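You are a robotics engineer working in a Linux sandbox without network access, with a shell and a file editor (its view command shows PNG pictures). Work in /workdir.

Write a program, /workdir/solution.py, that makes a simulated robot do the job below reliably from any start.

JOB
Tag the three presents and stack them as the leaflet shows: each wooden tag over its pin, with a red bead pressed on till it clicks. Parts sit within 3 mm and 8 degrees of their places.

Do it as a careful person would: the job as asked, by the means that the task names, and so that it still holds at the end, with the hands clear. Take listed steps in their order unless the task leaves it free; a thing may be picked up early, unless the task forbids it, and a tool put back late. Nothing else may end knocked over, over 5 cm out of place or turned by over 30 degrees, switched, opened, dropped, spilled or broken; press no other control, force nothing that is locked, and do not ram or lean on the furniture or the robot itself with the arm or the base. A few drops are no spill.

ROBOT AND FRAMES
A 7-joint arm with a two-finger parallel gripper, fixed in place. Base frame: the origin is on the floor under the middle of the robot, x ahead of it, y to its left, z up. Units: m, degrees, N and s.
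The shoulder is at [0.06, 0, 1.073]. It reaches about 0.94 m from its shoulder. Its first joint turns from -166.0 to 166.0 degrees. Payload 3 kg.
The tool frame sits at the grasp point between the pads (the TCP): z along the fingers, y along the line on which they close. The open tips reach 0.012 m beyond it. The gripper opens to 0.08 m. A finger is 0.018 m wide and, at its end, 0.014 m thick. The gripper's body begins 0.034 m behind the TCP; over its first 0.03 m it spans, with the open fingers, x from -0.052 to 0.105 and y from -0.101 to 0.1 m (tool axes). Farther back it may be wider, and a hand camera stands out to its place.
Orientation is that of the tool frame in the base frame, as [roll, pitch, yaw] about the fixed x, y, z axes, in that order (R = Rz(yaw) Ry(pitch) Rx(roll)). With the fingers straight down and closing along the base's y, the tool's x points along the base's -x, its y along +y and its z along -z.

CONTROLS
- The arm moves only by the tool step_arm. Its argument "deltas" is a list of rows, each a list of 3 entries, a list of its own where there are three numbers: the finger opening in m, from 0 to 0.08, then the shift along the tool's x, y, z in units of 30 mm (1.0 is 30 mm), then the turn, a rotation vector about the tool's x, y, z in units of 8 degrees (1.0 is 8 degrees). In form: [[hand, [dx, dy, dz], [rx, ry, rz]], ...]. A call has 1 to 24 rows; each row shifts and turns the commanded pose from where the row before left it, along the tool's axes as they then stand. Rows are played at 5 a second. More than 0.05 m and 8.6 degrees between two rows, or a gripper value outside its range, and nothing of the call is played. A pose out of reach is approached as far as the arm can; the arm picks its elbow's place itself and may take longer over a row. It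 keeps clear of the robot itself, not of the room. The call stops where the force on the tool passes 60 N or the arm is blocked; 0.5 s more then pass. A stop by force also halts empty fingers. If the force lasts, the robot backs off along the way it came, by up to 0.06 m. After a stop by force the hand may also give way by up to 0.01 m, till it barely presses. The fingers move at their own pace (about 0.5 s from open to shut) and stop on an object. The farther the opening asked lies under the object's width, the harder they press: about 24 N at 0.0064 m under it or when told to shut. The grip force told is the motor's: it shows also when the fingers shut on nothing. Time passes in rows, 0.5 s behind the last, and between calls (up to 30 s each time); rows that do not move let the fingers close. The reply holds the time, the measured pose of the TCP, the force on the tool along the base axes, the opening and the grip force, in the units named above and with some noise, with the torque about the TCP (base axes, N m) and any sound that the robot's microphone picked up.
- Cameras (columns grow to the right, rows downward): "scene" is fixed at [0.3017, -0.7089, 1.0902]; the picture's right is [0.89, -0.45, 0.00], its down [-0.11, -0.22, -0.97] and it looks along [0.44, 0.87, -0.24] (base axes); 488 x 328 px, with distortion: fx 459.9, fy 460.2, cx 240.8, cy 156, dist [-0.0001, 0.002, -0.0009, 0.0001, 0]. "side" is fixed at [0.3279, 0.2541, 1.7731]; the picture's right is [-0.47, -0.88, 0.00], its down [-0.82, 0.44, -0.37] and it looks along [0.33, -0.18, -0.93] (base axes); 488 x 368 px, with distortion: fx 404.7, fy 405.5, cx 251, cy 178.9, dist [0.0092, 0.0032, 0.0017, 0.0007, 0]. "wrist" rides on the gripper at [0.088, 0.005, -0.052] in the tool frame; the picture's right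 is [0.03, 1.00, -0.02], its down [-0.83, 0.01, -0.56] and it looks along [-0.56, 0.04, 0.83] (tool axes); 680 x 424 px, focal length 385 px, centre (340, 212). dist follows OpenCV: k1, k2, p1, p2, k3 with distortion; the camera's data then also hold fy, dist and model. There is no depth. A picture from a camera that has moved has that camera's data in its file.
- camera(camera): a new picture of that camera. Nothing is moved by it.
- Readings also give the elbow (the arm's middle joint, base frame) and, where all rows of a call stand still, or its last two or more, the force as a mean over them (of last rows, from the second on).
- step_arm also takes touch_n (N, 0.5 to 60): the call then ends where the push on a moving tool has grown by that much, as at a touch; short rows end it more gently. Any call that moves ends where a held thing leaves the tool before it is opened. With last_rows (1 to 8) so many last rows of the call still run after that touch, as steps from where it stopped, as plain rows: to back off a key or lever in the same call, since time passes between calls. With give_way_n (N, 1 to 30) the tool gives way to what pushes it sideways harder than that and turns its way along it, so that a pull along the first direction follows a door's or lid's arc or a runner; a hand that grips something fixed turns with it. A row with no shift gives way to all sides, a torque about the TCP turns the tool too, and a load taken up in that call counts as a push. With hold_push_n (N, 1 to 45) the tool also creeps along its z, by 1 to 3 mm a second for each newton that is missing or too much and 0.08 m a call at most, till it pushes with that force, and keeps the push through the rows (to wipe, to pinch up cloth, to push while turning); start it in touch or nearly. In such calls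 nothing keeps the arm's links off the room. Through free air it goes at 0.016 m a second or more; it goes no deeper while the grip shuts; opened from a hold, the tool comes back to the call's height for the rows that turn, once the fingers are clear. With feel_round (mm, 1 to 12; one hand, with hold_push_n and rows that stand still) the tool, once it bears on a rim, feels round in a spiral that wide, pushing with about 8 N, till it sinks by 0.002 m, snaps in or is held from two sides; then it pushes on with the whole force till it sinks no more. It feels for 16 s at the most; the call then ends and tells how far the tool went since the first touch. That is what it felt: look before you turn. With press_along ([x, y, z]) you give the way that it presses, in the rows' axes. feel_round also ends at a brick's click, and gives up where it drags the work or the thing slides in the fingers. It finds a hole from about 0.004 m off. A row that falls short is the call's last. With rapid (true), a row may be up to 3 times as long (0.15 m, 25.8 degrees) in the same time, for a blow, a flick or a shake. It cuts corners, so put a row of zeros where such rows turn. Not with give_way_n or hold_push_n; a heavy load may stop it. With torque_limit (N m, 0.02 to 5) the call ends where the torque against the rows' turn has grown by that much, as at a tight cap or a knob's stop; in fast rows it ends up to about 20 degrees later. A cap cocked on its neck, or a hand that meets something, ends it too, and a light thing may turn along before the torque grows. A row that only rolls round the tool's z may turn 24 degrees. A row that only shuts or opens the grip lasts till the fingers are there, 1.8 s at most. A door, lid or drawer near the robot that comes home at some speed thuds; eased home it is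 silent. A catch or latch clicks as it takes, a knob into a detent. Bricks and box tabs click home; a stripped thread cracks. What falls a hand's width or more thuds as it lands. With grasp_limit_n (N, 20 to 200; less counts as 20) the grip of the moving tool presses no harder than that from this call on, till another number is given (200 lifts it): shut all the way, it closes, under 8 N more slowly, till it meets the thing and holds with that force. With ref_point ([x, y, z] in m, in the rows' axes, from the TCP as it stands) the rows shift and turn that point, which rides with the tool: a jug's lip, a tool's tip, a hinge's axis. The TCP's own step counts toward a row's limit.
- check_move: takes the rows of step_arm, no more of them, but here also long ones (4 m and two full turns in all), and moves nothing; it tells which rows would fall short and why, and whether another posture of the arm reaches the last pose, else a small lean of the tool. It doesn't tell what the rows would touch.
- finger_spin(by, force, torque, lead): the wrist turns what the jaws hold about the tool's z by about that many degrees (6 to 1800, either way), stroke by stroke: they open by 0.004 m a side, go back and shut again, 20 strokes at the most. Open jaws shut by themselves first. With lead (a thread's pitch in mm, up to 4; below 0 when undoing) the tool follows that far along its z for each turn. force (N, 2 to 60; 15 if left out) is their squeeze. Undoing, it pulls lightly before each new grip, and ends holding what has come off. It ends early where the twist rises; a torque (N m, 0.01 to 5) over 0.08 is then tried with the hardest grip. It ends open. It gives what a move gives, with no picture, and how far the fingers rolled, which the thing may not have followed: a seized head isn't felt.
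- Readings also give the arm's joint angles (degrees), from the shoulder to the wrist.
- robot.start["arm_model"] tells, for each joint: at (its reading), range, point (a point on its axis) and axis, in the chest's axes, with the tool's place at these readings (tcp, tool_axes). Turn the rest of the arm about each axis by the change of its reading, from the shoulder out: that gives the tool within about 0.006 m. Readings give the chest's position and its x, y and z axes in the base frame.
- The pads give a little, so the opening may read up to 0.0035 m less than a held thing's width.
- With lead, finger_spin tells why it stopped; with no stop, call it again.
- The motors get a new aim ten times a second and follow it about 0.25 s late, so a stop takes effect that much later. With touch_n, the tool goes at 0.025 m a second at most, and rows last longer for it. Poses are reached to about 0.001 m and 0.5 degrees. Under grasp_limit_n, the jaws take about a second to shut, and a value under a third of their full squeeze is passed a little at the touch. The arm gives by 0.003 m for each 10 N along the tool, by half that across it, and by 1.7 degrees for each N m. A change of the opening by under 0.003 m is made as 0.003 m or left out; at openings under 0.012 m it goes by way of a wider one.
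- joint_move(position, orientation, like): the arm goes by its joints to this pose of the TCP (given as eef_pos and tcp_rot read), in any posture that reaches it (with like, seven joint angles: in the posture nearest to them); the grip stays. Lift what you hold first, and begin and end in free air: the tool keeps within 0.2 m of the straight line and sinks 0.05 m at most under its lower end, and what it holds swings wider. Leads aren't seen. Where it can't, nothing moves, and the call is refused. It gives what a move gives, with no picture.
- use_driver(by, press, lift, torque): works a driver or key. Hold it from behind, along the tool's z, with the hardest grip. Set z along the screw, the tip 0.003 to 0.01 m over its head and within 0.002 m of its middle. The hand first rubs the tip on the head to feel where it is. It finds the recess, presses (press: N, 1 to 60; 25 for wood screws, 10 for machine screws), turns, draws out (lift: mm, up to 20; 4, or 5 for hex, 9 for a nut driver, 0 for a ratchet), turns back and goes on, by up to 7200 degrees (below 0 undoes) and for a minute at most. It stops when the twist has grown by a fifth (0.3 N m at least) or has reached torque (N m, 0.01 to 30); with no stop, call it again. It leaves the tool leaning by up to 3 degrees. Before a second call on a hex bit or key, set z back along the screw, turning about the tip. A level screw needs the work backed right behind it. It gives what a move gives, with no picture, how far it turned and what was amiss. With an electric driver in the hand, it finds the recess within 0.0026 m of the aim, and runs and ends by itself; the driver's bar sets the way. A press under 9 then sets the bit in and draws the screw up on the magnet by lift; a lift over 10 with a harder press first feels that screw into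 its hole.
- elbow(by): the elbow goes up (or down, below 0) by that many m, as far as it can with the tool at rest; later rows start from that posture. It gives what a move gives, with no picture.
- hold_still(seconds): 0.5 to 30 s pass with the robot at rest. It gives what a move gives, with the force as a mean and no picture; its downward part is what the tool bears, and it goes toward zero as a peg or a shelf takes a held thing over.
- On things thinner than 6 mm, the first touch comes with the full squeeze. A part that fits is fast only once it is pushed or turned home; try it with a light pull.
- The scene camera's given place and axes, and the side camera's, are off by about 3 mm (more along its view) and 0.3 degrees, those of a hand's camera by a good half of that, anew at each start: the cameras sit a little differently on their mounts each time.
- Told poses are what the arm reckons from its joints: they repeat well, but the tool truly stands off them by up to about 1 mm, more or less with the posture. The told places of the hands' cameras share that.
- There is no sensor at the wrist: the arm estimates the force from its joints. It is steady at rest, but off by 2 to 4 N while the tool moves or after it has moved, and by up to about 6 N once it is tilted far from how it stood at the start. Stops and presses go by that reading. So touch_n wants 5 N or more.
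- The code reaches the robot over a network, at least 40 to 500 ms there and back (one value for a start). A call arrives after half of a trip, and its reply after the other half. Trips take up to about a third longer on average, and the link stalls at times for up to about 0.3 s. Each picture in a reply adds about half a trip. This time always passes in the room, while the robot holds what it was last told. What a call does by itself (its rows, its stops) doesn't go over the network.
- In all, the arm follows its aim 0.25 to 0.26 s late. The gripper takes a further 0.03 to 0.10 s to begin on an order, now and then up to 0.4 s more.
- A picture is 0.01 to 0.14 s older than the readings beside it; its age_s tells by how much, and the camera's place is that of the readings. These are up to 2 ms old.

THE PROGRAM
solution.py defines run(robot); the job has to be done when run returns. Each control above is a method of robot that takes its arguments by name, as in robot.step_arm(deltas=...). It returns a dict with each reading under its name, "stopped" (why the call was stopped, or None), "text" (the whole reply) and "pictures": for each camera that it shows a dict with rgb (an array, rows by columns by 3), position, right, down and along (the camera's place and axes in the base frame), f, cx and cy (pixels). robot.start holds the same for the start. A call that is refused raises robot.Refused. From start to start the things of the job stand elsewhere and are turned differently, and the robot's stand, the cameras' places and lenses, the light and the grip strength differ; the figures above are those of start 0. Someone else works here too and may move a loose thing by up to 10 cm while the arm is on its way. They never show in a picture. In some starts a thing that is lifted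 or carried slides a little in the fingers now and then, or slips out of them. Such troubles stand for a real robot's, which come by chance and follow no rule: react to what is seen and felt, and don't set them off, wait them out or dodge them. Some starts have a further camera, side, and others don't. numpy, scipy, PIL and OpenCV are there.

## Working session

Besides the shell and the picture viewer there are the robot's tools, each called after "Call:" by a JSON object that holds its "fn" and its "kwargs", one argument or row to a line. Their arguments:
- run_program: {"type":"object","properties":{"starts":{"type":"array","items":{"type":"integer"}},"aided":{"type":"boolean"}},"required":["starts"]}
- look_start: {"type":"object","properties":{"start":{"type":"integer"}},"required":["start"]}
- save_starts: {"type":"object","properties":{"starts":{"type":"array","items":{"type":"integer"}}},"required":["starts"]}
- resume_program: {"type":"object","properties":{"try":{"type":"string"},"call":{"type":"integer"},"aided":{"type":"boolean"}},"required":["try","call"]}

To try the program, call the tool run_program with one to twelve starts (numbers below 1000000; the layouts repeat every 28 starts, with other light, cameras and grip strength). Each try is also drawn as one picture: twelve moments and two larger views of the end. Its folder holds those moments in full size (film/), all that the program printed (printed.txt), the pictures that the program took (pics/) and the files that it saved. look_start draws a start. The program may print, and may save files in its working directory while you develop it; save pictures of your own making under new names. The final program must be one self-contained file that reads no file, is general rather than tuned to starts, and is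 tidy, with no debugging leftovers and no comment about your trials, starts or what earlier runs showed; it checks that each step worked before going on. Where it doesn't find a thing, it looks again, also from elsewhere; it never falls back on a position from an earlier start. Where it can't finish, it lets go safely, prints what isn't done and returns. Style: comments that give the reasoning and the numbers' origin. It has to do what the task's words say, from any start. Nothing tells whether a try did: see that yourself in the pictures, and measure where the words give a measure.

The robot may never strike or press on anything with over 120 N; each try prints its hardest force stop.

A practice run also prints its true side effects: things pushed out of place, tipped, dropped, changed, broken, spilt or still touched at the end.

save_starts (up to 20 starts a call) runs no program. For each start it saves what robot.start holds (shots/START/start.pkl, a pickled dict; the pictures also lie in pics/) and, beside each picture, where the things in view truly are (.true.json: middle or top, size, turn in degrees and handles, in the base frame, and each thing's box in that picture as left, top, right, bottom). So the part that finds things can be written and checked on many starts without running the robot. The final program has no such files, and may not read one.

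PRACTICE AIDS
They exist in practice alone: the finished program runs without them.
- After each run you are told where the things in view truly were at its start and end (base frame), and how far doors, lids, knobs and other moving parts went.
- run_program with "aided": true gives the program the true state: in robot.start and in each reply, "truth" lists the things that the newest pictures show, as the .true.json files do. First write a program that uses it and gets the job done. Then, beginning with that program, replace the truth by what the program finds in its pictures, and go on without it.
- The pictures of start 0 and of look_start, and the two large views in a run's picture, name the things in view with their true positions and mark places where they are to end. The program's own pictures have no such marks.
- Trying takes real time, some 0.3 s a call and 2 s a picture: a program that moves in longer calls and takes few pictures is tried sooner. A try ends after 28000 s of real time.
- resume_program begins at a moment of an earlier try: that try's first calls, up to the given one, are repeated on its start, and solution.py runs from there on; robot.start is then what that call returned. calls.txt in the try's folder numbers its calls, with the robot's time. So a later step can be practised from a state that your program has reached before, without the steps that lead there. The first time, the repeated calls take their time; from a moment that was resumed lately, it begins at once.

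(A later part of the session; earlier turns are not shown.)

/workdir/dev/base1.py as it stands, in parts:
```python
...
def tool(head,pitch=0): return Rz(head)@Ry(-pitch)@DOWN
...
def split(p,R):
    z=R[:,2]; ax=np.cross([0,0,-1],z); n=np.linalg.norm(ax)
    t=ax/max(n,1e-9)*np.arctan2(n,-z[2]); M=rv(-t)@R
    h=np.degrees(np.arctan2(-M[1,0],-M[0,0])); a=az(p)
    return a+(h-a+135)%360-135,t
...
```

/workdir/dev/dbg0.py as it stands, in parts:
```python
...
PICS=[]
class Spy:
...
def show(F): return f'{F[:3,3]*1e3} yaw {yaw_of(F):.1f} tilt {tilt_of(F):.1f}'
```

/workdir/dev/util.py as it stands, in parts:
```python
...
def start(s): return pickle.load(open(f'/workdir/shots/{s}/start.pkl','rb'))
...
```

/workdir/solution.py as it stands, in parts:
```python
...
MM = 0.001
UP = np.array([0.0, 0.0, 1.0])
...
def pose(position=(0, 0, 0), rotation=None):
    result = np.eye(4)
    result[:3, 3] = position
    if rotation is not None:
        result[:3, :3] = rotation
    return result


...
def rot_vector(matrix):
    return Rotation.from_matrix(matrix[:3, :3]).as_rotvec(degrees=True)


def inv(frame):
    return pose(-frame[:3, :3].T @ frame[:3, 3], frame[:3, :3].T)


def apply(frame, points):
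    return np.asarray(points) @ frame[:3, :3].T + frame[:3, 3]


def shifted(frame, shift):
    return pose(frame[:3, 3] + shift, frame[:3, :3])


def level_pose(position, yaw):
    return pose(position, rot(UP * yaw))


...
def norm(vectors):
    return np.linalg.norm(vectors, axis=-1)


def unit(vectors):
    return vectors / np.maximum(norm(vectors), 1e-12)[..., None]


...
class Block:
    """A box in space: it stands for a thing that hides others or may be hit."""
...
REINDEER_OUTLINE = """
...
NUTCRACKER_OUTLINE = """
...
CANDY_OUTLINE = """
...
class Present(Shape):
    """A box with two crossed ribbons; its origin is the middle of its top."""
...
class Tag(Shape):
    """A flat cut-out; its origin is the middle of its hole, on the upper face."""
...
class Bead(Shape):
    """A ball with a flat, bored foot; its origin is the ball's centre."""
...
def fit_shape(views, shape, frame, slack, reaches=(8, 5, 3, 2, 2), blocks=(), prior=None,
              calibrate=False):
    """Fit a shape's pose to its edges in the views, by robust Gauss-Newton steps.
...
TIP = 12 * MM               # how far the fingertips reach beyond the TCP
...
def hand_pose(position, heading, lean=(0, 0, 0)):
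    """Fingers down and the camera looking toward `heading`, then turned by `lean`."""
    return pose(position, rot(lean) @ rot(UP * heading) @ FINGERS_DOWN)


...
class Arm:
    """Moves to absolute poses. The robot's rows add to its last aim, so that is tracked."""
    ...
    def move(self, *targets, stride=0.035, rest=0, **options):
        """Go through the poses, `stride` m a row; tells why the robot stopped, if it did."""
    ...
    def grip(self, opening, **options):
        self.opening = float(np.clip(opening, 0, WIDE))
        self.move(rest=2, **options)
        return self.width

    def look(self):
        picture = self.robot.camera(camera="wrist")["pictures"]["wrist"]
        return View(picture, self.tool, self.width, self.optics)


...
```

View /workdir/v/a.png

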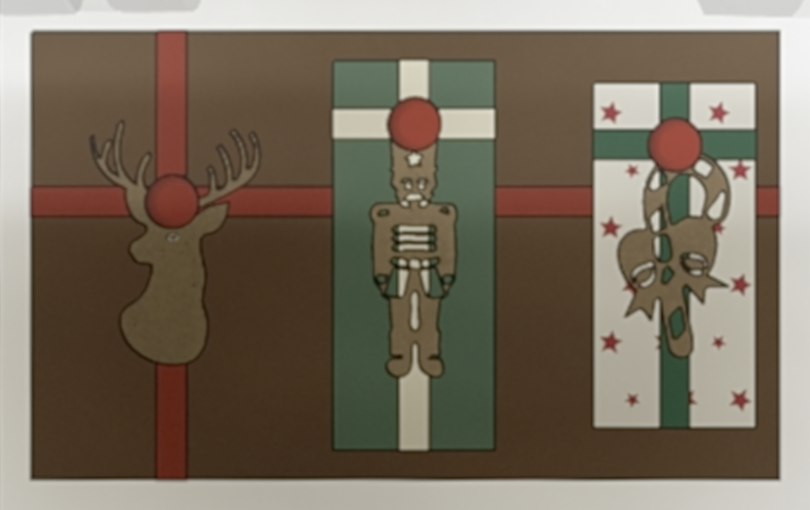

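View /workdir/v/b.png

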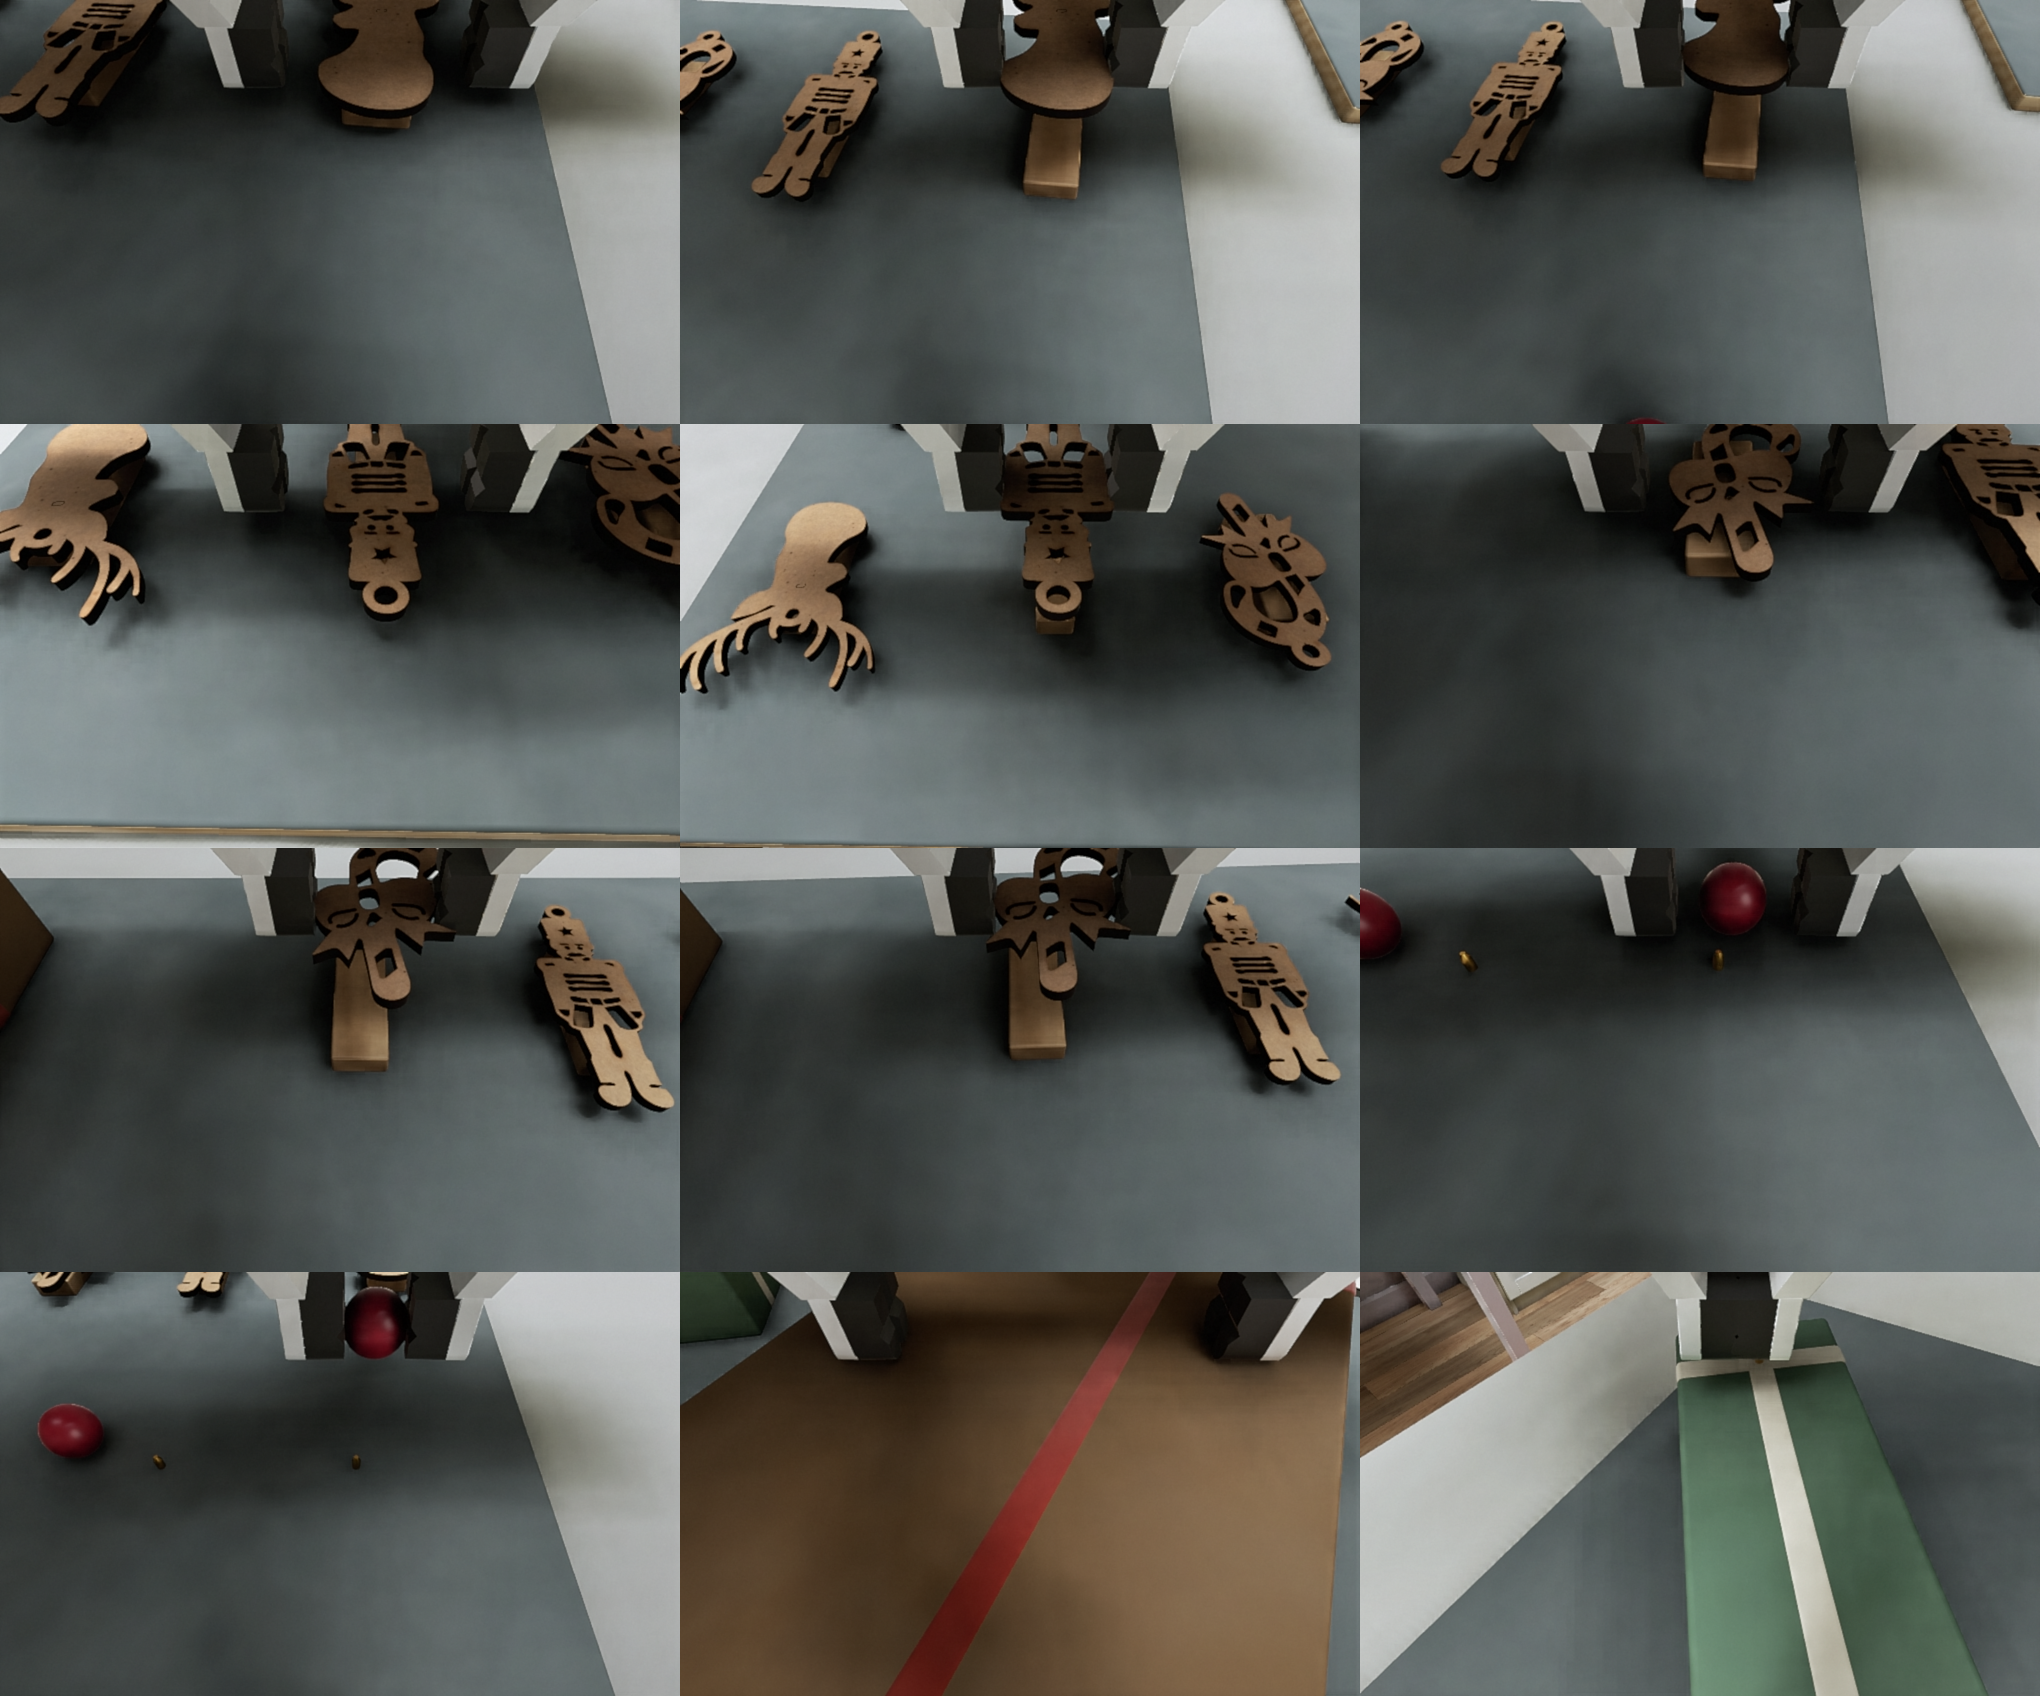

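```bash
cd /workdir/dev; cat > e2.py <<'E'
TAGS=[Tag('reindeer',REINDEER_OUTLINE),Tag('nutcracker',NUTCRACKER_OUTLINE),Tag('candy',CANDY_OUTLINE)]
PR=[Present('brown',(250,150),(-78,18),(.7,-1,.3),None),Present('green',(54,130),(0,44),(.4,.3,.3),None),Present('starry',(54,115),(0,37),(-.4,-.3,-.3),None)]
BEAD=Bead()
def run(robot):
  try:
    r=Spy(robot);a=Arm(r);T=robot.start['truth'];o=a.optics;o.scale=T[0]['size'][0]/.25
    def vp(p,h,d):
        H=hand_pose((0,0,0),h);c=H@a.mount;ray=c[:3,:3]@unit(np.array([0,-.1,1.]))
        return shifted(H,p-ray*d-c[:3,3])
    def see(p,h,d):
        a.move(vp(p,h,d),rest=1);return a.look()
    def tr(n): print('  truth',[(x['name'],x['centre'],x['yaw'],x['tilt'],x['foot_top_z']) for x in r.truth if any(k in x['name'] for k in n.split())])
    def settle(G):
        for k in range(4):
            e=G[:3,3]-a.tool[:3,3];print('   err',e*1e3,rot_vector(G@inv(a.tool)))
            if norm(e[:2])<.00025: break
            a.move(shifted(a.aim,e*.8),rest=1)
    def top(t): return level_pose([*t['centre'][:2],t['foot_top_z'][0]+.045*o.scale],t['yaw'])
    B=top(T[0])
    vs=[see(B[:3,3],h,d) for h,d in ((170,.25),(95,.2),(20,.27),(-60,.2),(-10,.17))]
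    f=fit_shape(vs,PR[0],B,(9,9,9,1,1,5),(10,8,5,3,3,2,2,2),calibrate=True);B=f.frame;s=o.scale;print('brown',show(B),f.score,s,o.correction[:3,3]*1e3)
    pin=apply(B,PR[0].pin*s);G=hand_pose(pin+UP*(TIP+.002),5)
    a.opening=.02;a.move(shifted(G,UP*.04));a.move(G,stride=.005,touch_n=8);a.look();a.grip(0);a.look()
    a.move(shifted(G,(-.03,0,0)),stride=.004,touch_n=20);a.move(rest=2);a.grip(.02);a.move(shifted(a.aim,UP*.05))
    v=see(B[:3,3],20,.4);tr('present tag');T=r.truth;g=lambda n:[x for x in r.truth if n in x['name']][0]
    B=top(g('brown'));B=fit_shape([v,see(B[:3,3],60,.22)],PR[0],B,(9,9,9,1,1,5)).frame;print('brown',show(B))
    v=see(np.array([.64,.31,.79]),130,.2);Gr=fit_shape([v],PR[1],top(g('green')),(9,9,9,1,1,5)).frame;print('green',show(Gr))
    grasp=hand_pose((0,0,-.008),90);G=Gr@grasp;a.opening=.075
    a.move(shifted(G,UP*.05));a.move(G,stride=.005,touch_n=8);a.look();a.grip(0);a.move(shifted(G,UP*.075),rest=2);v=a.look();tr('green')
    f=fit_shape([v],PR[1],a.tool@inv(grasp),(3,3,3,2,2,2));H=inv(a.tool)@f.frame;print('held',show(grasp@H),f.score,f.count)
    goal=B@pose(np.array([3,0,45])*MM*s);G=goal@inv(H)
    a.move(shifted(G,UP*.03));a.look();a.move(shifted(G,UP*.004),stride=.01);settle(shifted(G,UP*.004));a.move(shifted(a.aim,-UP*.008),stride=.001,touch_n=5);print('touch',(a.tool-G)[:3,3]*1e3);a.move(rest=2)
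    a.grip(a.width+.01);a.move(shifted(a.aim,UP*.06));v=see(goal[:3,3],-85,.2);tr('green brown')
    Gr=fit_shape([v],PR[1],goal,(9,9,9,1,1,5)).frame;print('placed',show(inv(goal)@Gr))
    for sh,name,gp,guess,P,pr in ((TAGS[1],'nut',(0,-40),(.75,-.148,.755),Gr,PR[1]),(TAGS[0],'rein',(-2.6,-36),(.758,-.227,.755),B,PR[0])):
        a.move(shifted(a.aim,UP*.05));v=see(np.array(guess),10,.2);t=g(name)
        F=level_pose(t['centre'],t['yaw'])@pose(-(sh.low+sh.high)/2*s)
        f=fit_shape([v],sh,F,(3,3,3,1,1,3),(4,3,2,2,2));F=f.frame;print(name,show(F),f.score)
        grasp=hand_pose(np.array([*gp,0])*MM*s+UP*(TIP-.0055),-90 if name=='nut' else 90);G=F@grasp;a.opening=.044
        a.move(shifted(G,UP*.05));a.move(G,stride=.005,touch_n=8,rest=1);v=a.look();f=fit_shape([v],sh,F,(3,3,3,1,1,3),(4,3,2,2,2));print(name,show(f.frame),f.score)
        a.grip(0);a.move(shifted(G,UP*.13),rest=2);v=a.look()
        f=fit_shape([v],sh,a.tool@inv(grasp),(2,2,1,2,2,4),(8,6,4,3,2,2,2));H=inv(a.tool)@f.frame;print('held',show(grasp@H),f.score,f.count)
        goal=P@pose(pr.pin*s+UP*.0031*s);G=goal@inv(H)
        a.move(shifted(G,UP*(a.aim[2,3]-G[2,3])));a.move(shifted(G,UP*.02),rest=1);v=a.look()
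        f=fit_shape([v],sh,a.tool@H,(2,2,1,2,2,4),(4,3,2,2,2));H=inv(a.tool)@f.frame;print('held',show(grasp@H),f.score,f.count)
        f=fit_shape([v],pr,P,(2,2,.3,.2,.2,1),(5,3,2,2),blocks=[Block(f.frame,sh.low*s,sh.high*s)]);print('present again',show(inv(P)@f.frame),f.score,f.count)
        goal=f.frame@pose(pr.pin*s+UP*.0031*s);G=goal@inv(H)
        a.move(shifted(G,UP*.015),rest=1);settle(shifted(G,UP*.015));a.look()
        a.move(shifted(a.aim,-UP*.006),stride=.001,touch_n=6,rest=2);a.look();a.move(shifted(a.aim,-UP*.005),stride=.001,touch_n=6,rest=2);a.look();tr(name+' green')
        a.grip(.04);a.look();tr(name+' green');a.move(shifted(a.aim,UP*.08));a.look();tr(name+' green')
    for guess,P,pr,hd in (((.635,-.126,.753),Gr,PR[1],95),((.572,-.1,.753),B,PR[0],185)):
        a.move(shifted(a.aim,UP*.05));v=see(np.array(guess),10,.2);t=min([x for x in r.truth if 'bead' in x['name']],key=lambda x:norm(np.array(x['centre'])-guess))
        F=pose(t['centre']);grasp=hand_pose(UP*(TIP-.0072*s+.002),10);a.opening=.035
        a.move(shifted(F@grasp,UP*.03),rest=1);v2=a.look();f=fit_shape([v,v2],BEAD,F,(3,3,3,.01,.01,.01));F=f.frame;print('bead',show(F),f.score,'board+foot',(B[2,3]-.045*s+.0072*s)*1e3)
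        F[2,3]=B[2,3]-.045*s+.0072*s;F=fit_shape([v,v2],BEAD,F,(3,3,.05,.01,.01,.01)).frame
        G=F@grasp;a.move(G,stride=.005,touch_n=8,rest=1);settle(G);a.look();a.grip(0);H=inv(a.tool)@F;a.look();a.move(shifted(G,UP*.13),rest=2)
        goal=P@pose(pr.pin*s+UP*(.0031+.0072)*s);G=hand_pose((0,0,0),hd);G=shifted(G,goal[:3,3]-(G@H)[:3,3])
        a.move(shifted(G,UP*(a.aim[2,3]-G[2,3])));a.move(shifted(G,UP*.025),rest=1);v=a.look()
        f=fit_shape([v],pr,P,(2,2,.3,.2,.2,1),(5,3,2,2));print('present again',show(inv(P)@f.frame),f.score,f.count)
        a.move(shifted(G,UP*.012),rest=1);settle(shifted(G,UP*.012));a.look();print('home z',G[2,3])
        for k in range(16):
            a.move(shifted(a.aim,-UP*.0015),rest=2);print('  z',(a.tool[2,3]-G[2,3])*1e3)
            if k%3==2:a.look();tr('bead green')
            if a.force[2]>45 or 'click' in a.reply['text']: print(a.reply['text']);break
        a.look();tr('bead green');a.move(shifted(a.tool,UP*.0),rest=2);a.grip(.03);a.look();a.move(shifted(a.aim,UP*.08));a.look();tr('bead green')
  finally: pickle.dump(PICS,open('pics.pkl','wb'))
E
cat p/[1-5]*.py dbg0.py e2.py > ../solution.py
```

```text
(no output)
```

Call:
{"fn": "run_program", "kwargs": {
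  "starts": [0],
  "aided": true
}}

```text
start 0: the program ran to its end; ended at 246 s after 192 calls; force stops 0; side effects: none; picture: runs/009_start0/film.png
truly, at the start (base frame, m): big brown present middle [0.661, 0.105, 0.772], turned -175.0 degrees; slim green present middle [0.641, 0.31, 0.772], turned 40.0 degrees; starry present middle [0.77, 0.433, 0.772], turned -6.0 degrees; reindeer tag middle [0.758, -0.227, 0.754], turned -84.0 degrees; nutcracker tag middle [0.751, -0.148, 0.754], turned -90.0 degrees; candy cane tag middle [0.751, -0.082, 0.754], turned -89.0 degrees; red bead middle [0.644, -0.218, 0.753], turned 16.0 degrees; red bead middle [0.572, -0.1, 0.753], turned 144.0 degrees; red bead middle [0.635, -0.126, 0.753], turned 122.0 degrees
truly, at the end (base frame, m): big brown present middle [0.632, 0.106, 0.772], turned -176.0 degrees; slim green present middle [0.629, 0.106, 0.815], turned -174.0 degrees; starry present middle [0.769, 0.433, 0.772], turned -6.0 degrees; reindeer tag middle [0.703, 0.107, 0.789], turned -176.0 degrees; nutcracker tag middle [0.632, 0.109, 0.831], turned -175.0 degrees; candy cane tag middle [0.751, -0.082, 0.754], turned -89.0 degrees; red bead middle [0.644, -0.218, 0.753], turned 16.0 degrees; red bead middle [0.706, 0.094, 0.8], turned -41.0 degrees; red bead middle [0.633, 0.065, 0.842], turned -156.0 degrees; tagging board middle [0.69, 0.085, 0.745], turned -90.0 degrees; tagging leaflet middle [1.003, 0.184, 0.87], turned -89.0 degrees
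 0.842], -156.0, 0, [0.835, 0.85])]
   #178 232.6 step_ n=3  [705.4  94.3 811.6] F [-1.37, 0.12, 11.69] w 15.6 23.7 q [17, 39, -9, 103, 10, 39, -183]  
  z 2.7198672531423274
   #179 234.0 step_ n=3  [705.4  94.3 811.5] F [-0.3, -0.39, 13.14] w 15.6 23.8 q [17, 39, -9, 103, 10, 39, -183]  
  z 2.6198672531423384
   #180 235.2 step_ n=3  [705.6  94.6 810.4] F [0.77, 0.6, 14.85] w 15.6 24.0 q [17, 39, -9, 103, 10, 38, -183]  
  z 1.5198672531423485
   #181 pic 55
  truth [('slim green present', [0.629, 0.106, 0.815], -174.0, 0, [0.788, 0.841]), ('red bead', [0.644, -0.218, 0.753], 16.0, 0, [0.746, 0.761]), ('red bead', [0.706, 0.094, 0.8], -41.0, 0, [0.792, 0.807]), ('red bead', [0.633, 0.065, 0.842], -156.0, 0, [0.834, 0.85])]
   #182 236.8 step_ n=3  [705.9  94.6 809. ] F [0.8, 0.72, 14.49] w 15.6 23.6 q [17, 39, -9, 103, 10, 38, -183]  
  z 0.11986725314239166
   #183 238.1 step_ n=3  [705.8  94.4 807.6] F [0.05, 1.03, 14.55] w 15.6 24.1 q [17, 40, -9, 103, 10, 38, -183]  
  z -1.2801327468576762
   #184 239.5 step_ n=3  [705.9  94.6 806.9] F [-1.05, 0.82, 16.53] w 15.5 23.9 q [17, 40, -9, 103, 10, 38, -183]  
  z -1.9801327468577101
   #185 pic 56
  truth [('slim green present', [0.629, 0.106, 0.815], -174.0, 0, [0.788, 0.841]), ('red bead', [0.644, -0.218, 0.753], 16.0, 0, [0.746, 0.761]), ('red bead', [0.706, 0.094, 0.8], -41.0, 0, [0.792, 0.807]), ('red bead', [0.633, 0.065, 0.842], -156.0, 0, [0.834, 0.85])]
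   #186 241.0 step_ n=3  [706.   94.6 806.8] F [-0.58, -0.04, 19.02] w 15.5 24.1 q [17, 40, -9, 103, 10, 38, -183]  
  z -2.080132746857699
   #187 pic 57
  truth [('slim green present', [0.629, 0.106, 0.815], -174.0, 0, [0.788, 0.841]), ('red bead', [0.644, -0.218, 0.753], 16.0, 0, [0.746, 0.761]), ('red bead', [0.706, 0.094, 0.8], -41.0, 0, [0.792, 0.807]), ('red bead', [0.633, 0.065, 0.842], -156.0, 0, [0.834, 0.85])]
   #188 242.7 step_ n=3  [706.   94.7 806.8] F [1.08, 0.27, 15.51] w 15.5 23.5 q [17, 40, -9, 103, 10, 38, -183]  
   #189 244.4 step_ n=2  [705.7  94.7 806.9] F [1.22, 1.45, 1.02] w 30.4 0.1 q [17, 40, -9, 103, 10, 38, -183]  
   #190 pic 58
   #191 246.0 step_ n=3  [704.5  94.7 878.5] F [1.1, 1.7, 0.2] w 30.4 0.1 q [17, 32, -9, 104, 7, 44, -182]  
   #192 pic 59
  truth [('slim green present', [0.629, 0.106, 0.815], -174.0, 0, [0.788, 0.841]), ('red bead', [0.644, -0.218, 0.753], 16.0, 0, [0.746, 0.761]), ('red bead', [0.706, 0.094, 0.8], -41.0, 0, [0.792, 0.808]), ('red bead', [0.633, 0.065, 0.842], -156.0, 0, [0.835, 0.85])]
```

```bash
cd /workdir; sed -e 's/ q \[[^]]*\]//' -e "s/('slim green present', \[0.629, 0.106, 0.815\], -174.0, 0, \[0.788, 0.841\]), //" -e "s/('red bead', \[0.644, -0.218, 0.753\], 16.0, 0, \[0.746, 0.761\]), //" runs/009_start0/printed.txt | grep -v ' pic ' | cut -c1-230 | sed -n 1,195p
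```

```text
   #1 5.5 step_ n=24  [692.9 113.2 954.4] F [-0.3, 1.3, 1.7] w 80.1 0.0  
   #3 8.7 step_ n=11  [673.5  99.1 910.7] F [1.1, -0.1, 0.5] w 80.1 0.0  
   #5 11.8 step_ n=11  [628.7  78.  972.5] F [-1.6, 1.5, -0.6] w 80.1 0.1  
   #7 15.3 step_ n=12  [647.2 105.6 910.6] F [-0.4, 2.4, 2.2] w 80.1 0.0  
   #9 17.9 step_ n=8  [666.1  93.3 884.1] F [0.2, 0.0, 0.1] w 80.1 0.0  
brown [660.93 105.03 791.82] yaw -175.4 tilt 0.1 0.981204316045945 0.9150707562777934 [0.1  1.84 3.23]
   #11 19.8 step_ n=3  [733.1  95.2 845.4] F [-0.8, 0.8, 2.2] w 19.7 0.0  
   #12 22.3 step_ n=9 {'touch_n': 8} [733.1  95.  805.7] F [0.5, 0.3, 1.9] w 19.7 0.0  
   #14 24.0 step_ n=2  [733.1  94.8 805.9] F [0.71, -0.06, 1.86] w 2.0 23.9  
   #16 26.5 step_ n=8 {'touch_n': 20} [703.9  94.4 806. ] F [3.2, 0.4, 1.0] w 2.0 23.9  
   #17 27.6 step_ n=2  [703.9  94.4 806. ] F [3.25, 0.48, 1.04] w 2.0 24.4  
   #18 29.4 step_ n=2  [703.9  94.4 806. ] F [2.56, 0.86, 1.07] w 20.1 0.0  
   #19 30.6 step_ n=2  [703.   94.3 855.4] F [0.5, 1.2, 1.5] w 20.1 0.0  
   #20 33.1 step_ n=9  [ 572.7   53.1 1090.7] F [0.7, 0.7, 1.4] w 20.1 0.0  
  truth [('big brown present', [0.632, 0.106, 0.772], -176.0, 0, [0.746, 0.799]), ('slim green present', [0.64, 0.31, 0.772], 40.0, 0, [0.746, 0.799]), ('starry present', [0.769, 0.433, 0.772], -6.0, 0, [0.746, 0.799]), ('reindeer
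   #22 35.6 step_ n=7  [634.8  85.9 927.2] F [0.2, 3.4, 1.3] w 20.1 0.1  
brown [631.54 106.28 792.45] yaw -176.3 tilt 0.1
   #24 38.9 step_ n=11  [653.  312.  912.4] F [1.4, 3.9, 0.8] w 20.1 0.1  
green [639.36 310.99 790.49] yaw 40.1 tilt 0.6
   #26 40.5 step_ n=3  [639.3 310.5 832.9] F [0.7, 0.2, 1.9] w 75.3 0.0  
   #27 43.5 step_ n=11 {'touch_n': 8} [638.2 310.4 783. ] F [-0.1, 1.5, 1.8] w 75.3 0.0  
   #29 45.0 step_ n=2  [638.1 310.4 782.8] F [-0.12, 1.5, 1.62] w 50.0 23.8  
   #30 46.7 step_ n=5  [639.  310.9 857.9] F [-0.38, 2.02, 1.56] w 50.0 23.7  
  truth [('slim green present', [0.64, 0.31, 0.847], 40.0, 0, [0.82, 0.874])]
held [-0.57 -0.36 -1.89] yaw 0.1 tilt 0.9 0.8526315789473684 190
   #32 52.5 step_ n=24  [629.9 141.4 858.1] F [0.3, 1.0, 0.6] w 50.0 24.4  
   #33 54.2 step_ n=5  [628.6 105.5 858.1] F [0.9, 0.4, -0.9] w 50.0 24.0  
   #35 55.8 step_ n=3  [628.4 105.7 832.4] F [3.2, 0.7, -1.5] w 50.0 24.0  
   err [-0.08  0.02 -0.88] [ 0.03  0.01 -0.49]
   #36 58.2 step_ n=9 {'touch_n': 5} [628.6 105.6 825.1] F [3.1, 0.8, 3.0] w 50.0 24.0  
touch [ 0.28 -0.12 -2.42]
   #37 59.4 step_ n=2  [628.6 105.5 825.1] F [3.03, 0.67, 3.11] w 50.0 24.0  
   #38 60.7 step_ n=2  [628.3 105.7 823.9] F [3.1, 0.86, 0.85] w 60.0 0.2  
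   #39 61.8 step_ n=2  [628.6 105.2 884. ] F [0.6, 1.3, 1.3] w 60.0 0.0  
   #40 63.3 step_ n=4  [616.5 111.5 956.2] F [0.7, 1.6, 0.3] w 60.0 0.1  
  truth [('big brown present', [0.632, 0.106, 0.772], -176.0, 0, [0.746, 0.799]), ('slim green present', [0.629, 0.106, 0.815], -176.0, 0, [0.788, 0.841])]
placed [ 0.01 -0.35  0.5 ] yaw 0.4 tilt 0.3
   #42 64.7 step_ n=2  [ 616.2  111.7 1006.5] F [-0.6, 1.2, -0.4] w 60.0 0.1  
   #43 68.2 step_ n=14  [ 746.6 -160.8  877.9] F [1.3, 1.3, 1.1] w 60.0 0.1  
nut [ 788.49 -147.23  751.65] yaw -90.1 tilt 0.4 0.5212014134275619
   #45 73.8 step_ n=23  [ 753.7 -146.   809.1] F [0.1, 0.2, 0.4] w 44.0 0.0  
   #46 76.9 step_ n=12 {'touch_n': 8} [ 752.9 -146.8  759.5] F [-0.5, 1.2, 2.6] w 44.0 0.1  
nut [ 787.52 -147.08  750.59] yaw -90.2 tilt 1.0 0.2807377049180328
   #48 78.4 step_ n=2  [ 752.9 -146.8  759.6] F [-0.51, 1.22, 2.74] w 25.8 24.3  
   #49 80.4 step_ n=6  [ 752.7 -146.8  889.2] F [-1.28, 3.58, 0.72] w 25.8 24.2  
held [-0.42  0.47 -0.05] yaw 0.4 tilt 1.1 0.26558891454965355 433
   #51 83.8 step_ n=12  [628.1 103.9 889.2] F [0.8, 1.0, 2.5] w 25.8 23.6  
   #52 84.8 step_ n=2  [627.8 103.3 864.5] F [1.1, 1.3, 1.1] w 25.8 23.5  
held [-0.49  0.54  0.1 ] yaw 0.4 tilt 0.2 0.2540415704387991 433
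present again [-0.05  0.32 -0.37] yaw -0.2 tilt 0.2 0.5260115606936416 173
   #54 86.3 step_ n=2  [628.  102.7 859.2] F [0.9, 1.6, 0.2] w 25.8 24.0  
   err [ 0.87  0.44 -1.23] [-0.04 -0.15 -0.4 ]
   #55 87.4 step_ n=2  [628.7 103.5 858.4] F [0.6, 1.4, 1.0] w 25.8 24.2  
   err [ 0.17 -0.36 -0.43] [-0.04 -0.15 -0.4 ]
   #56 88.5 step_ n=2  [629.6 103.  858.3] F [0.9, 0.7, 1.2] w 25.8 24.0  
   err [-0.73  0.14 -0.33] [-0.04 -0.15 -0.4 ]
   #57 89.6 step_ n=2  [629.  103.6 857.5] F [0.0, 0.2, 1.4] w 25.8 24.1  
   err [-0.13 -0.46  0.47] [-0.04 -0.15 -0.4 ]
   #58 90.8 step_ n=2  [628.2 102.6 858.6] F [0.2, 0.8, 1.0] w 25.8 23.5  
   #60 93.6 step_ n=9 {'touch_n': 6} [628.1 102.6 851.9] F [0.01, 0.63, 1.53] w 25.8 24.0  
   #62 96.3 step_ n=8 {'touch_n': 6} [628.1 102.4 847. ] F [0.76, 1.43, 1.3] w 25.7 24.0  
  truth [('slim green present', [0.629, 0.106, 0.815], -176.0, 0, [0.788, 0.841]), ('nutcracker tag', [0.628, 0.104, 0.842], -177.0, 1, [0.84, 0.844])]
   #64 97.9 step_ n=2  [628.1 102.4 847. ] F [0.77, 1.41, 1.05] w 39.8 0.0  
  truth [('slim green present', [0.629, 0.106, 0.815], -176.0, 0, [0.788, 0.841]), ('nutcracker tag', [0.628, 0.104, 0.837], -177.0, 8, [0.83, 0.845])]
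   #66 99.5 step_ n=3  [627.9 102.7 926.5] F [0.1, 0.0, 0.6] w 39.8 0.0  
  truth [('slim green present', [0.629, 0.106, 0.815], -176.0, 0, [0.788, 0.841]), ('nutcracker tag', [0.628, 0.104, 0.837], -177.0, 8, [0.83, 0.845])]
   #68 100.9 step_ n=2  [628.1 103.1 977.4] F [0.9, 0.2, 0.8] w 39.8 0.0  
   #69 104.2 step_ n=13  [ 754.1 -239.5  878.6] F [1.4, 1.6, 1.3] w 39.8 0.2  
rein [ 770.67 -224.24  754.54] yaw -84.1 tilt 1.0 0.5737704918032787
   #71 105.6 step_ n=2  [ 738.9 -225.6  813. ] F [1.7, 0.4, 2.0] w 43.7 0.0  
   #72 108.7 step_ n=12 {'touch_n': 8} [ 739.2 -224.1  763.8] F [-1.0, -0.4, 0.0] w 43.7 0.1  
rein [ 771.42 -224.21  754.2 ] yaw -84.0 tilt 1.7 0.24836601307189543
   #74 110.4 step_ n=2  [ 739.1 -224.1  763.9] F [-0.97, -0.36, 0.17] w 26.2 24.0  
   #75 112.2 step_ n=6  [ 737.5 -225.6  891.5] F [-1.8, 1.39, 2.28] w 26.2 24.6  
held [ 0.5  -1.98  0.84] yaw -1.6 tilt 1.2 0.9393939393939394 99
   #77 116.0 step_ n=13  [704.5 124.8 892.3] F [1.2, -0.7, 0.5] w 26.2 23.9  
   #78 117.2 step_ n=3  [705.1 124.8 822.1] F [1.6, 1.6, 0.8] w 26.2 24.0  
held [ 0.98 -2.31  1.11] yaw -1.8 tilt 1.2 0.9473684210526315 95
present again [-1.09  0.04 -0.12] yaw -0.2 tilt 0.1 0.23478260869565218 230
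   #80 118.7 step_ n=2  [705.8 124.8 816.7] F [0.7, 1.7, 0.2] w 26.2 24.2  
   err [-0.41  0.15 -0.63] [-0.09  0.29  0.28]
   #81 119.8 step_ n=2  [706.  124.6 815.9] F [0.7, 1.5, 0.9] w 26.2 23.8  
   err [-0.61  0.35  0.17] [-0.09  0.29  0.28]
   #82 120.8 step_ n=2  [704.9 125.  816. ] F [0.9, 1.2, 0.2] w 26.2 24.1  
   err [ 0.49 -0.05  0.07] [-0.09  0.29  0.28]
   #83 122.0 step_ n=2  [705.7 124.9 815.7] F [1.2, 1.9, -0.3] w 26.2 24.2  
   err [-0.31  0.05  0.37] [-0.09  0.29  0.28]
   #84 123.1 step_ n=2  [705.7 124.9 815.8] F [1.5, 1.8, -0.3] w 26.2 24.4  
   #86 125.9 step_ n=9 {'touch_n': 6} [705.5 124.9 810.4] F [2.28, 2.75, 1.01] w 26.0 24.7  
   #88 128.5 step_ n=8 {'touch_n': 6} [705.9 125.5 805.4] F [1.66, 4.44, 1.61] w 26.0 24.3  
  truth [('slim green present', [0.629, 0.106, 0.815], -176.0, 0, [0.788, 0.841]), ('reindeer tag', [0.704, 0.107, 0.797], -176.0, 2, [0.794, 0.799])]
   #90 130.0 step_ n=2  [705.8 125.5 805.4] F [1.42, 4.11, 1.12] w 39.9 0.2  
  truth [('slim green present', [0.629, 0.106, 0.815], -176.0, 0, [0.788, 0.841]), ('reindeer tag', [0.704, 0.107, 0.789], -176.0, 0, [0.788, 0.79])]
   #92 131.6 step_ n=3  [704.7 125.  885.3] F [-0.3, 2.2, 1.4] w 39.9 0.0  
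  truth [('slim green present', [0.629, 0.106, 0.815], -176.0, 0, [0.788, 0.841]), ('reindeer tag', [0.704, 0.107, 0.789], -176.0, 0, [0.788, 0.79])]
   #94 133.0 step_ n=2  [704.8 125.  935.7] F [1.8, 2.1, -0.6] w 39.9 0.1  
   #95 136.6 step_ n=14  [ 630.1 -138.8  875.3] F [1.0, 0.6, 1.2] w 39.9 0.1  
   #97 138.4 step_ n=4  [ 635.5 -126.6  790.7] F [0.5, 2.4, -0.8] w 35.0 0.0  
bead [ 636.08 -125.04  754.26] yaw 0.0 tilt 0.0 0.875 board+foot 757.8580369027188
   #99 140.8 step_ n=7 {'touch_n': 8} [ 636.7 -125.3  765.1] F [0.7, -0.2, 0.0] w 35.0 0.0  
   err [-0.6   0.27  0.17] [-0.23  0.16  0.1 ]
   #100 141.9 step_ n=2  [ 635.6 -124.7  765.4] F [1.2, 0.3, -0.1] w 35.0 0.0  
   err [ 0.5  -0.33 -0.13] [-0.25  0.26  0.1 ]
   #101 143.0 step_ n=2  [ 636.6 -125.   765.4] F [0.9, 0.9, 0.1] w 35.0 0.0  
   err [-0.5  -0.03 -0.13] [-0.23  0.16  0.1 ]
   #102 144.2 step_ n=2  [ 636.6 -124.9  765.5] F [1.0, 0.7, 0.0] w 35.0 0.0  
   err [-0.5  -0.13 -0.23] [-0.25  0.26  0.1 ]
   #103 145.4 step_ n=2  [ 635.7 -124.7  764.2] F [1.1, -0.3, 0.0] w 35.0 0.0  
   #105 147.0 step_ n=2  [ 635.4 -125.3  764.4] F [1.25, 0.06, -0.14] w 15.0 23.6  
   #107 149.2 step_ n=6  [ 635.8 -125.4  894.9] F [0.24, 0.7, -0.38] w 15.0 24.3  
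   #108 152.4 step_ n=12  [632.7  66.4 895.7] F [1.9, 0.5, 1.2] w 15.0 24.0  
   #109 153.5 step_ n=2  [632.1  66.1 875.5] F [0.0, 1.5, 0.2] w 15.0 23.9  
present again [ 0.23 -0.21  0.03] yaw -0.1 tilt 0.0 0.3840304182509506 263
   #111 154.9 step_ n=2  [632.1  66.  862.6] F [-0.7, 0.8, 1.6] w 15.0 24.5  
   err [-0.27 -0.25 -0.27] [-0.19 -0.12  0.4 ]
   #112 156.1 step_ n=2  [632.2  66.  862.6] F [-0.6, 1.0, 1.6] w 15.0 23.8  
   err [-0.37 -0.25 -0.27] [-0.19 -0.12  0.4 ]
   #113 157.3 step_ n=2  [631.6  65.1 862.4] F [-0.3, 0.6, 1.3] w 15.0 23.8  
   err [ 0.23  0.65 -0.07] [-0.19 -0.12  0.3 ]
   #114 158.4 step_ n=2  [632.4  66.  862.6] F [0.0, 0.8, 3.0] w 15.0 24.4  
   err [-0.57 -0.25 -0.27] [-0.19 -0.12  0.4 ]
   #115 159.5 step_ n=2  [632.2  66.  862.6] F [0.0, 0.8, 2.7] w 15.0 24.0  
home z 0.8503336379341794
   #117 161.2 step_ n=3  [631.9  64.9 862.2] F [-0.06, 1.24, 5.43] w 15.0 23.9  
  z 11.86636206582059
   #118 162.5 step_ n=3  [631.6  65.1 862.1] F [0.25, 0.5, 7.53] w 15.0 24.4  
  z 11.766362065820601
   #119 163.8 step_ n=3  [632.9  65.2 861.6] F [-1.25, 0.59, 10.39] w 15.0 24.2  
  z 11.266362065820656
  truth [('slim green present', [0.629, 0.106, 0.814], -176.0, 0, [0.788, 0.841]), ('red bead', [0.571, -0.1, 0.753], 144.0, 0, [0.746, 0.761]), ('red bead', [0.633, 0.064, 0.851], -153.0, 2, [0.843, 0.859])]
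   #121 165.4 step_ n=3  [633.3  64.9 861.1] F [0.33, 0.36, 11.26] w 15.0 23.9  
  z 10.766362065820601
   #122 167.5 step_ n=3  [631.6  66.1 854.5] F [0.29, -0.5, 5.34] w 15.0 23.6  
  z 4.166362065820661
   #123 169.6 step_ n=3  [631.   65.8 853.5] F [-0.67, -0.67, 0.9] w 15.0 23.8  
  z 3.1663620658206604
  truth [('slim green present', [0.627, 0.106, 0.816], -177.0, 4, [0.788, 0.845]), ('red bead', [0.571, -0.1, 0.753], 144.0, 0, [0.746, 0.761]), ('red bead', [0.631, 0.065, 0.844], -154.0, 11, [0.835, 0.854])]
   #125 171.1 step_ n=3  [630.9  65.5 853.1] F [-1.44, -0.48, 4.29] w 15.0 23.8  
  z 2.7663620658205934
   #126 172.4 step_ n=3  [631.5  65.6 852.5] F [-2.33, -1.47, 7.41] w 15.0 24.1  
  z 2.1663620658206595
   #127 173.7 step_ n=3  [631.5  65.4 852.1] F [-3.06, -1.48, 9.37] w 15.0 24.3  
  z 1.7663620658205925
  truth [('slim green present', [0.627, 0.105, 0.815], -176.0, 2, [0.787, 0.843]), ('red bead', [0.571, -0.1, 0.753], 144.0, 0, [0.746, 0.761]), ('red bead', [0.631, 0.064, 0.843], -154.0, 10, [0.834, 0.853])]
   #129 175.3 step_ n=3  [631.1  65.  851.1] F [-3.81, -1.54, 10.82] w 15.0 24.0  
  z 0.7663620658205916
   #130 176.6 step_ n=3  [631.8  65.4 850. ] F [-3.55, -1.3, 12.32] w 15.1 23.7  
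  z -0.33363793417939824
   #131 177.9 step_ n=3  [632.2  65.5 849.1] F [-3.89, -1.72, 13.07] w 15.0 23.9  
  z -1.2336379341794101
  truth [('slim green present', [0.628, 0.105, 0.814], -175.0, 0, [0.787, 0.841]), ('red bead', [0.572, -0.1, 0.753], 144.0, 0, [0.746, 0.761]), ('red bead', [0.632, 0.064, 0.842], -155.0, 0, [0.834, 0.849])]
   #133 179.5 step_ n=3  [632.7  65.6 849. ] F [-2.68, -2.38, 15.35] w 15.0 23.7  
  z -1.3336379341793991
   #134 181.0 step_ n=3  [633.   65.5 849. ] F [-2.21, -1.04, 17.06] w 15.0 24.0  
  z -1.3336379341793991
   #135 182.4 step_ n=3  [633.2  65.6 848.9] F [-1.52, -1.67, 20.39] w 15.0 23.8  
  z -1.4336379341793881
  truth [('slim green present', [0.629, 0.105, 0.814], -174.0, 0, [0.787, 0.841]), ('red bead', [0.572, -0.1, 0.753], 144.0, 0, [0.746, 0.761]), ('red bead', [0.634, 0.065, 0.842], -155.0, 0, [0.834, 0.849])]
   #137 183.9 step_ n=3  [633.8  65.7 848.5] F [-2.28, -1.74, 22.98] w 15.0 24.3  
  z -1.833637934179344
  truth [('slim green present', [0.629, 0.106, 0.814], -174.0, 0, [0.787, 0.841]), ('red bead', [0.572, -0.1, 0.753], 144.0, 0, [0.746, 0.761]), ('red bead', [0.634, 0.065, 0.842], -155.0, 0, [0.834, 0.849])]
   #139 185.5 step_ n=3  [634.1  65.7 848.5] F [-1.41, -1.58, 22.67] w 15.0 23.7  
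   #140 187.5 step_ n=2  [634.1  65.6 848.9] F [0.42, -0.97, 0.42] w 29.9 0.0  
   #142 189.1 step_ n=3  [632.1  65.7 918.1] F [0.8, 1.1, 1.0] w 29.9 0.1  
  truth [('slim green present', [0.63, 0.106, 0.815], -174.0, 0, [0.788, 0.841]), ('red bead', [0.572, -0.1, 0.753], 144.0, 0, [0.746, 0.761]), ('red bead', [0.634, 0.065, 0.842], -156.0, 0, [0.835, 0.85])]
   #144 190.5 step_ n=2  [631.8  65.4 967.8] F [0.7, 2.0, 0.2] w 29.9 0.1  
   #145 193.8 step_ n=13  [ 567.2 -112.5  874.6] F [1.2, 1.1, 1.2] w 29.9 0.1  
   #147 195.6 step_ n=4  [572.  -99.1 789.4] F [1.5, 0.8, -0.8] w 34.8 0.0  
bead [573.43 -98.61 753.47] yaw 0.0 tilt 0.0 1.0 board+foot 757.8580369027188
   #149 198.2 step_ n=7 {'touch_n': 8} [572.3 -98.  764.5] F [0.5, 0.8, -0.1] w 34.8 0.0  
   err [ 0.39 -0.84  0.77] [-0.31  0.05 -0.3 ]
   #150 199.5 step_ n=2  [572.3 -97.9 764.5] F [0.4, 0.8, -0.1] w 34.8 0.0  
   err [ 0.39 -0.94  0.77] [-0.31  0.05 -0.3 ]
   #151 200.6 step_ n=2  [572.9 -99.6 765.7] F [1.2, 1.1, -0.8] w 34.8 0.0  
   err [-0.21  0.76 -0.43] [-0.31  0.05 -0.3 ]
   #152 201.7 step_ n=2  [573.5 -98.8 765.8] F [0.5, 1.6, -0.9] w 34.8 0.1  
   err [-0.81 -0.04 -0.53] [-0.31  0.05 -0.3 ]
   #153 202.8 step_ n=2  [572.  -99.2 764.7] F [0.6, 1.4, -0.1] w 34.8 0.0  
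   #155 204.4 step_ n=2  [572.1 -99.2 764.8] F [0.63, 1.4, -0.28] w 15.6 24.1  
   #157 206.7 step_ n=6  [572.8 -99.1 894.7] F [-0.08, 3.1, 2.18] w 15.6 24.3  
   #158 212.3 step_ n=24  [703.9  94.8 895.3] F [0.1, 0.1, 0.6] w 15.6 24.0  
   #159 213.6 step_ n=3  [703.4  95.4 833.6] F [0.4, 1.3, 0.5] w 15.6 24.8  
present again [-0.47 -0.04 -0.46] yaw -0.1 tilt 0.3 0.4004329004329004 462
   #161 215.0 step_ n=2  [703.8  95.4 821.4] F [2.7, -0.3, 0.6] w 15.6 23.9  
   err [ 0.63 -0.69 -0.52] [-0.29 -0.13 -0.2 ]
   #162 216.1 step_ n=2  [704.6  95.1 820.3] F [2.7, 0.2, 0.8] w 15.6 23.8  
   err [-0.17 -0.39  0.58] [-0.29 -0.13 -0.2 ]
   #163 217.2 step_ n=2  [704.1  94.7 820.6] F [2.1, 0.0, 1.5] w 15.6 24.3  
   err [0.33 0.01 0.28] [-0.28 -0.23 -0.2 ]
   #164 218.3 step_ n=2  [704.2  94.8 820.6] F [2.1, 0.0, 1.4] w 15.6 23.2  
   err [ 0.23 -0.09  0.28] [-0.28 -0.23 -0.3 ]
home z 0.8088801327468577
   #166 219.9 step_ n=3  [704.   94.6 819.8] F [1.75, 0.17, 1.57] w 15.6 24.2  
  z 10.919867253142312
   #167 221.2 step_ n=3  [704.3  94.8 818.6] F [2.25, 0.61, 1.69] w 15.6 24.4  
```

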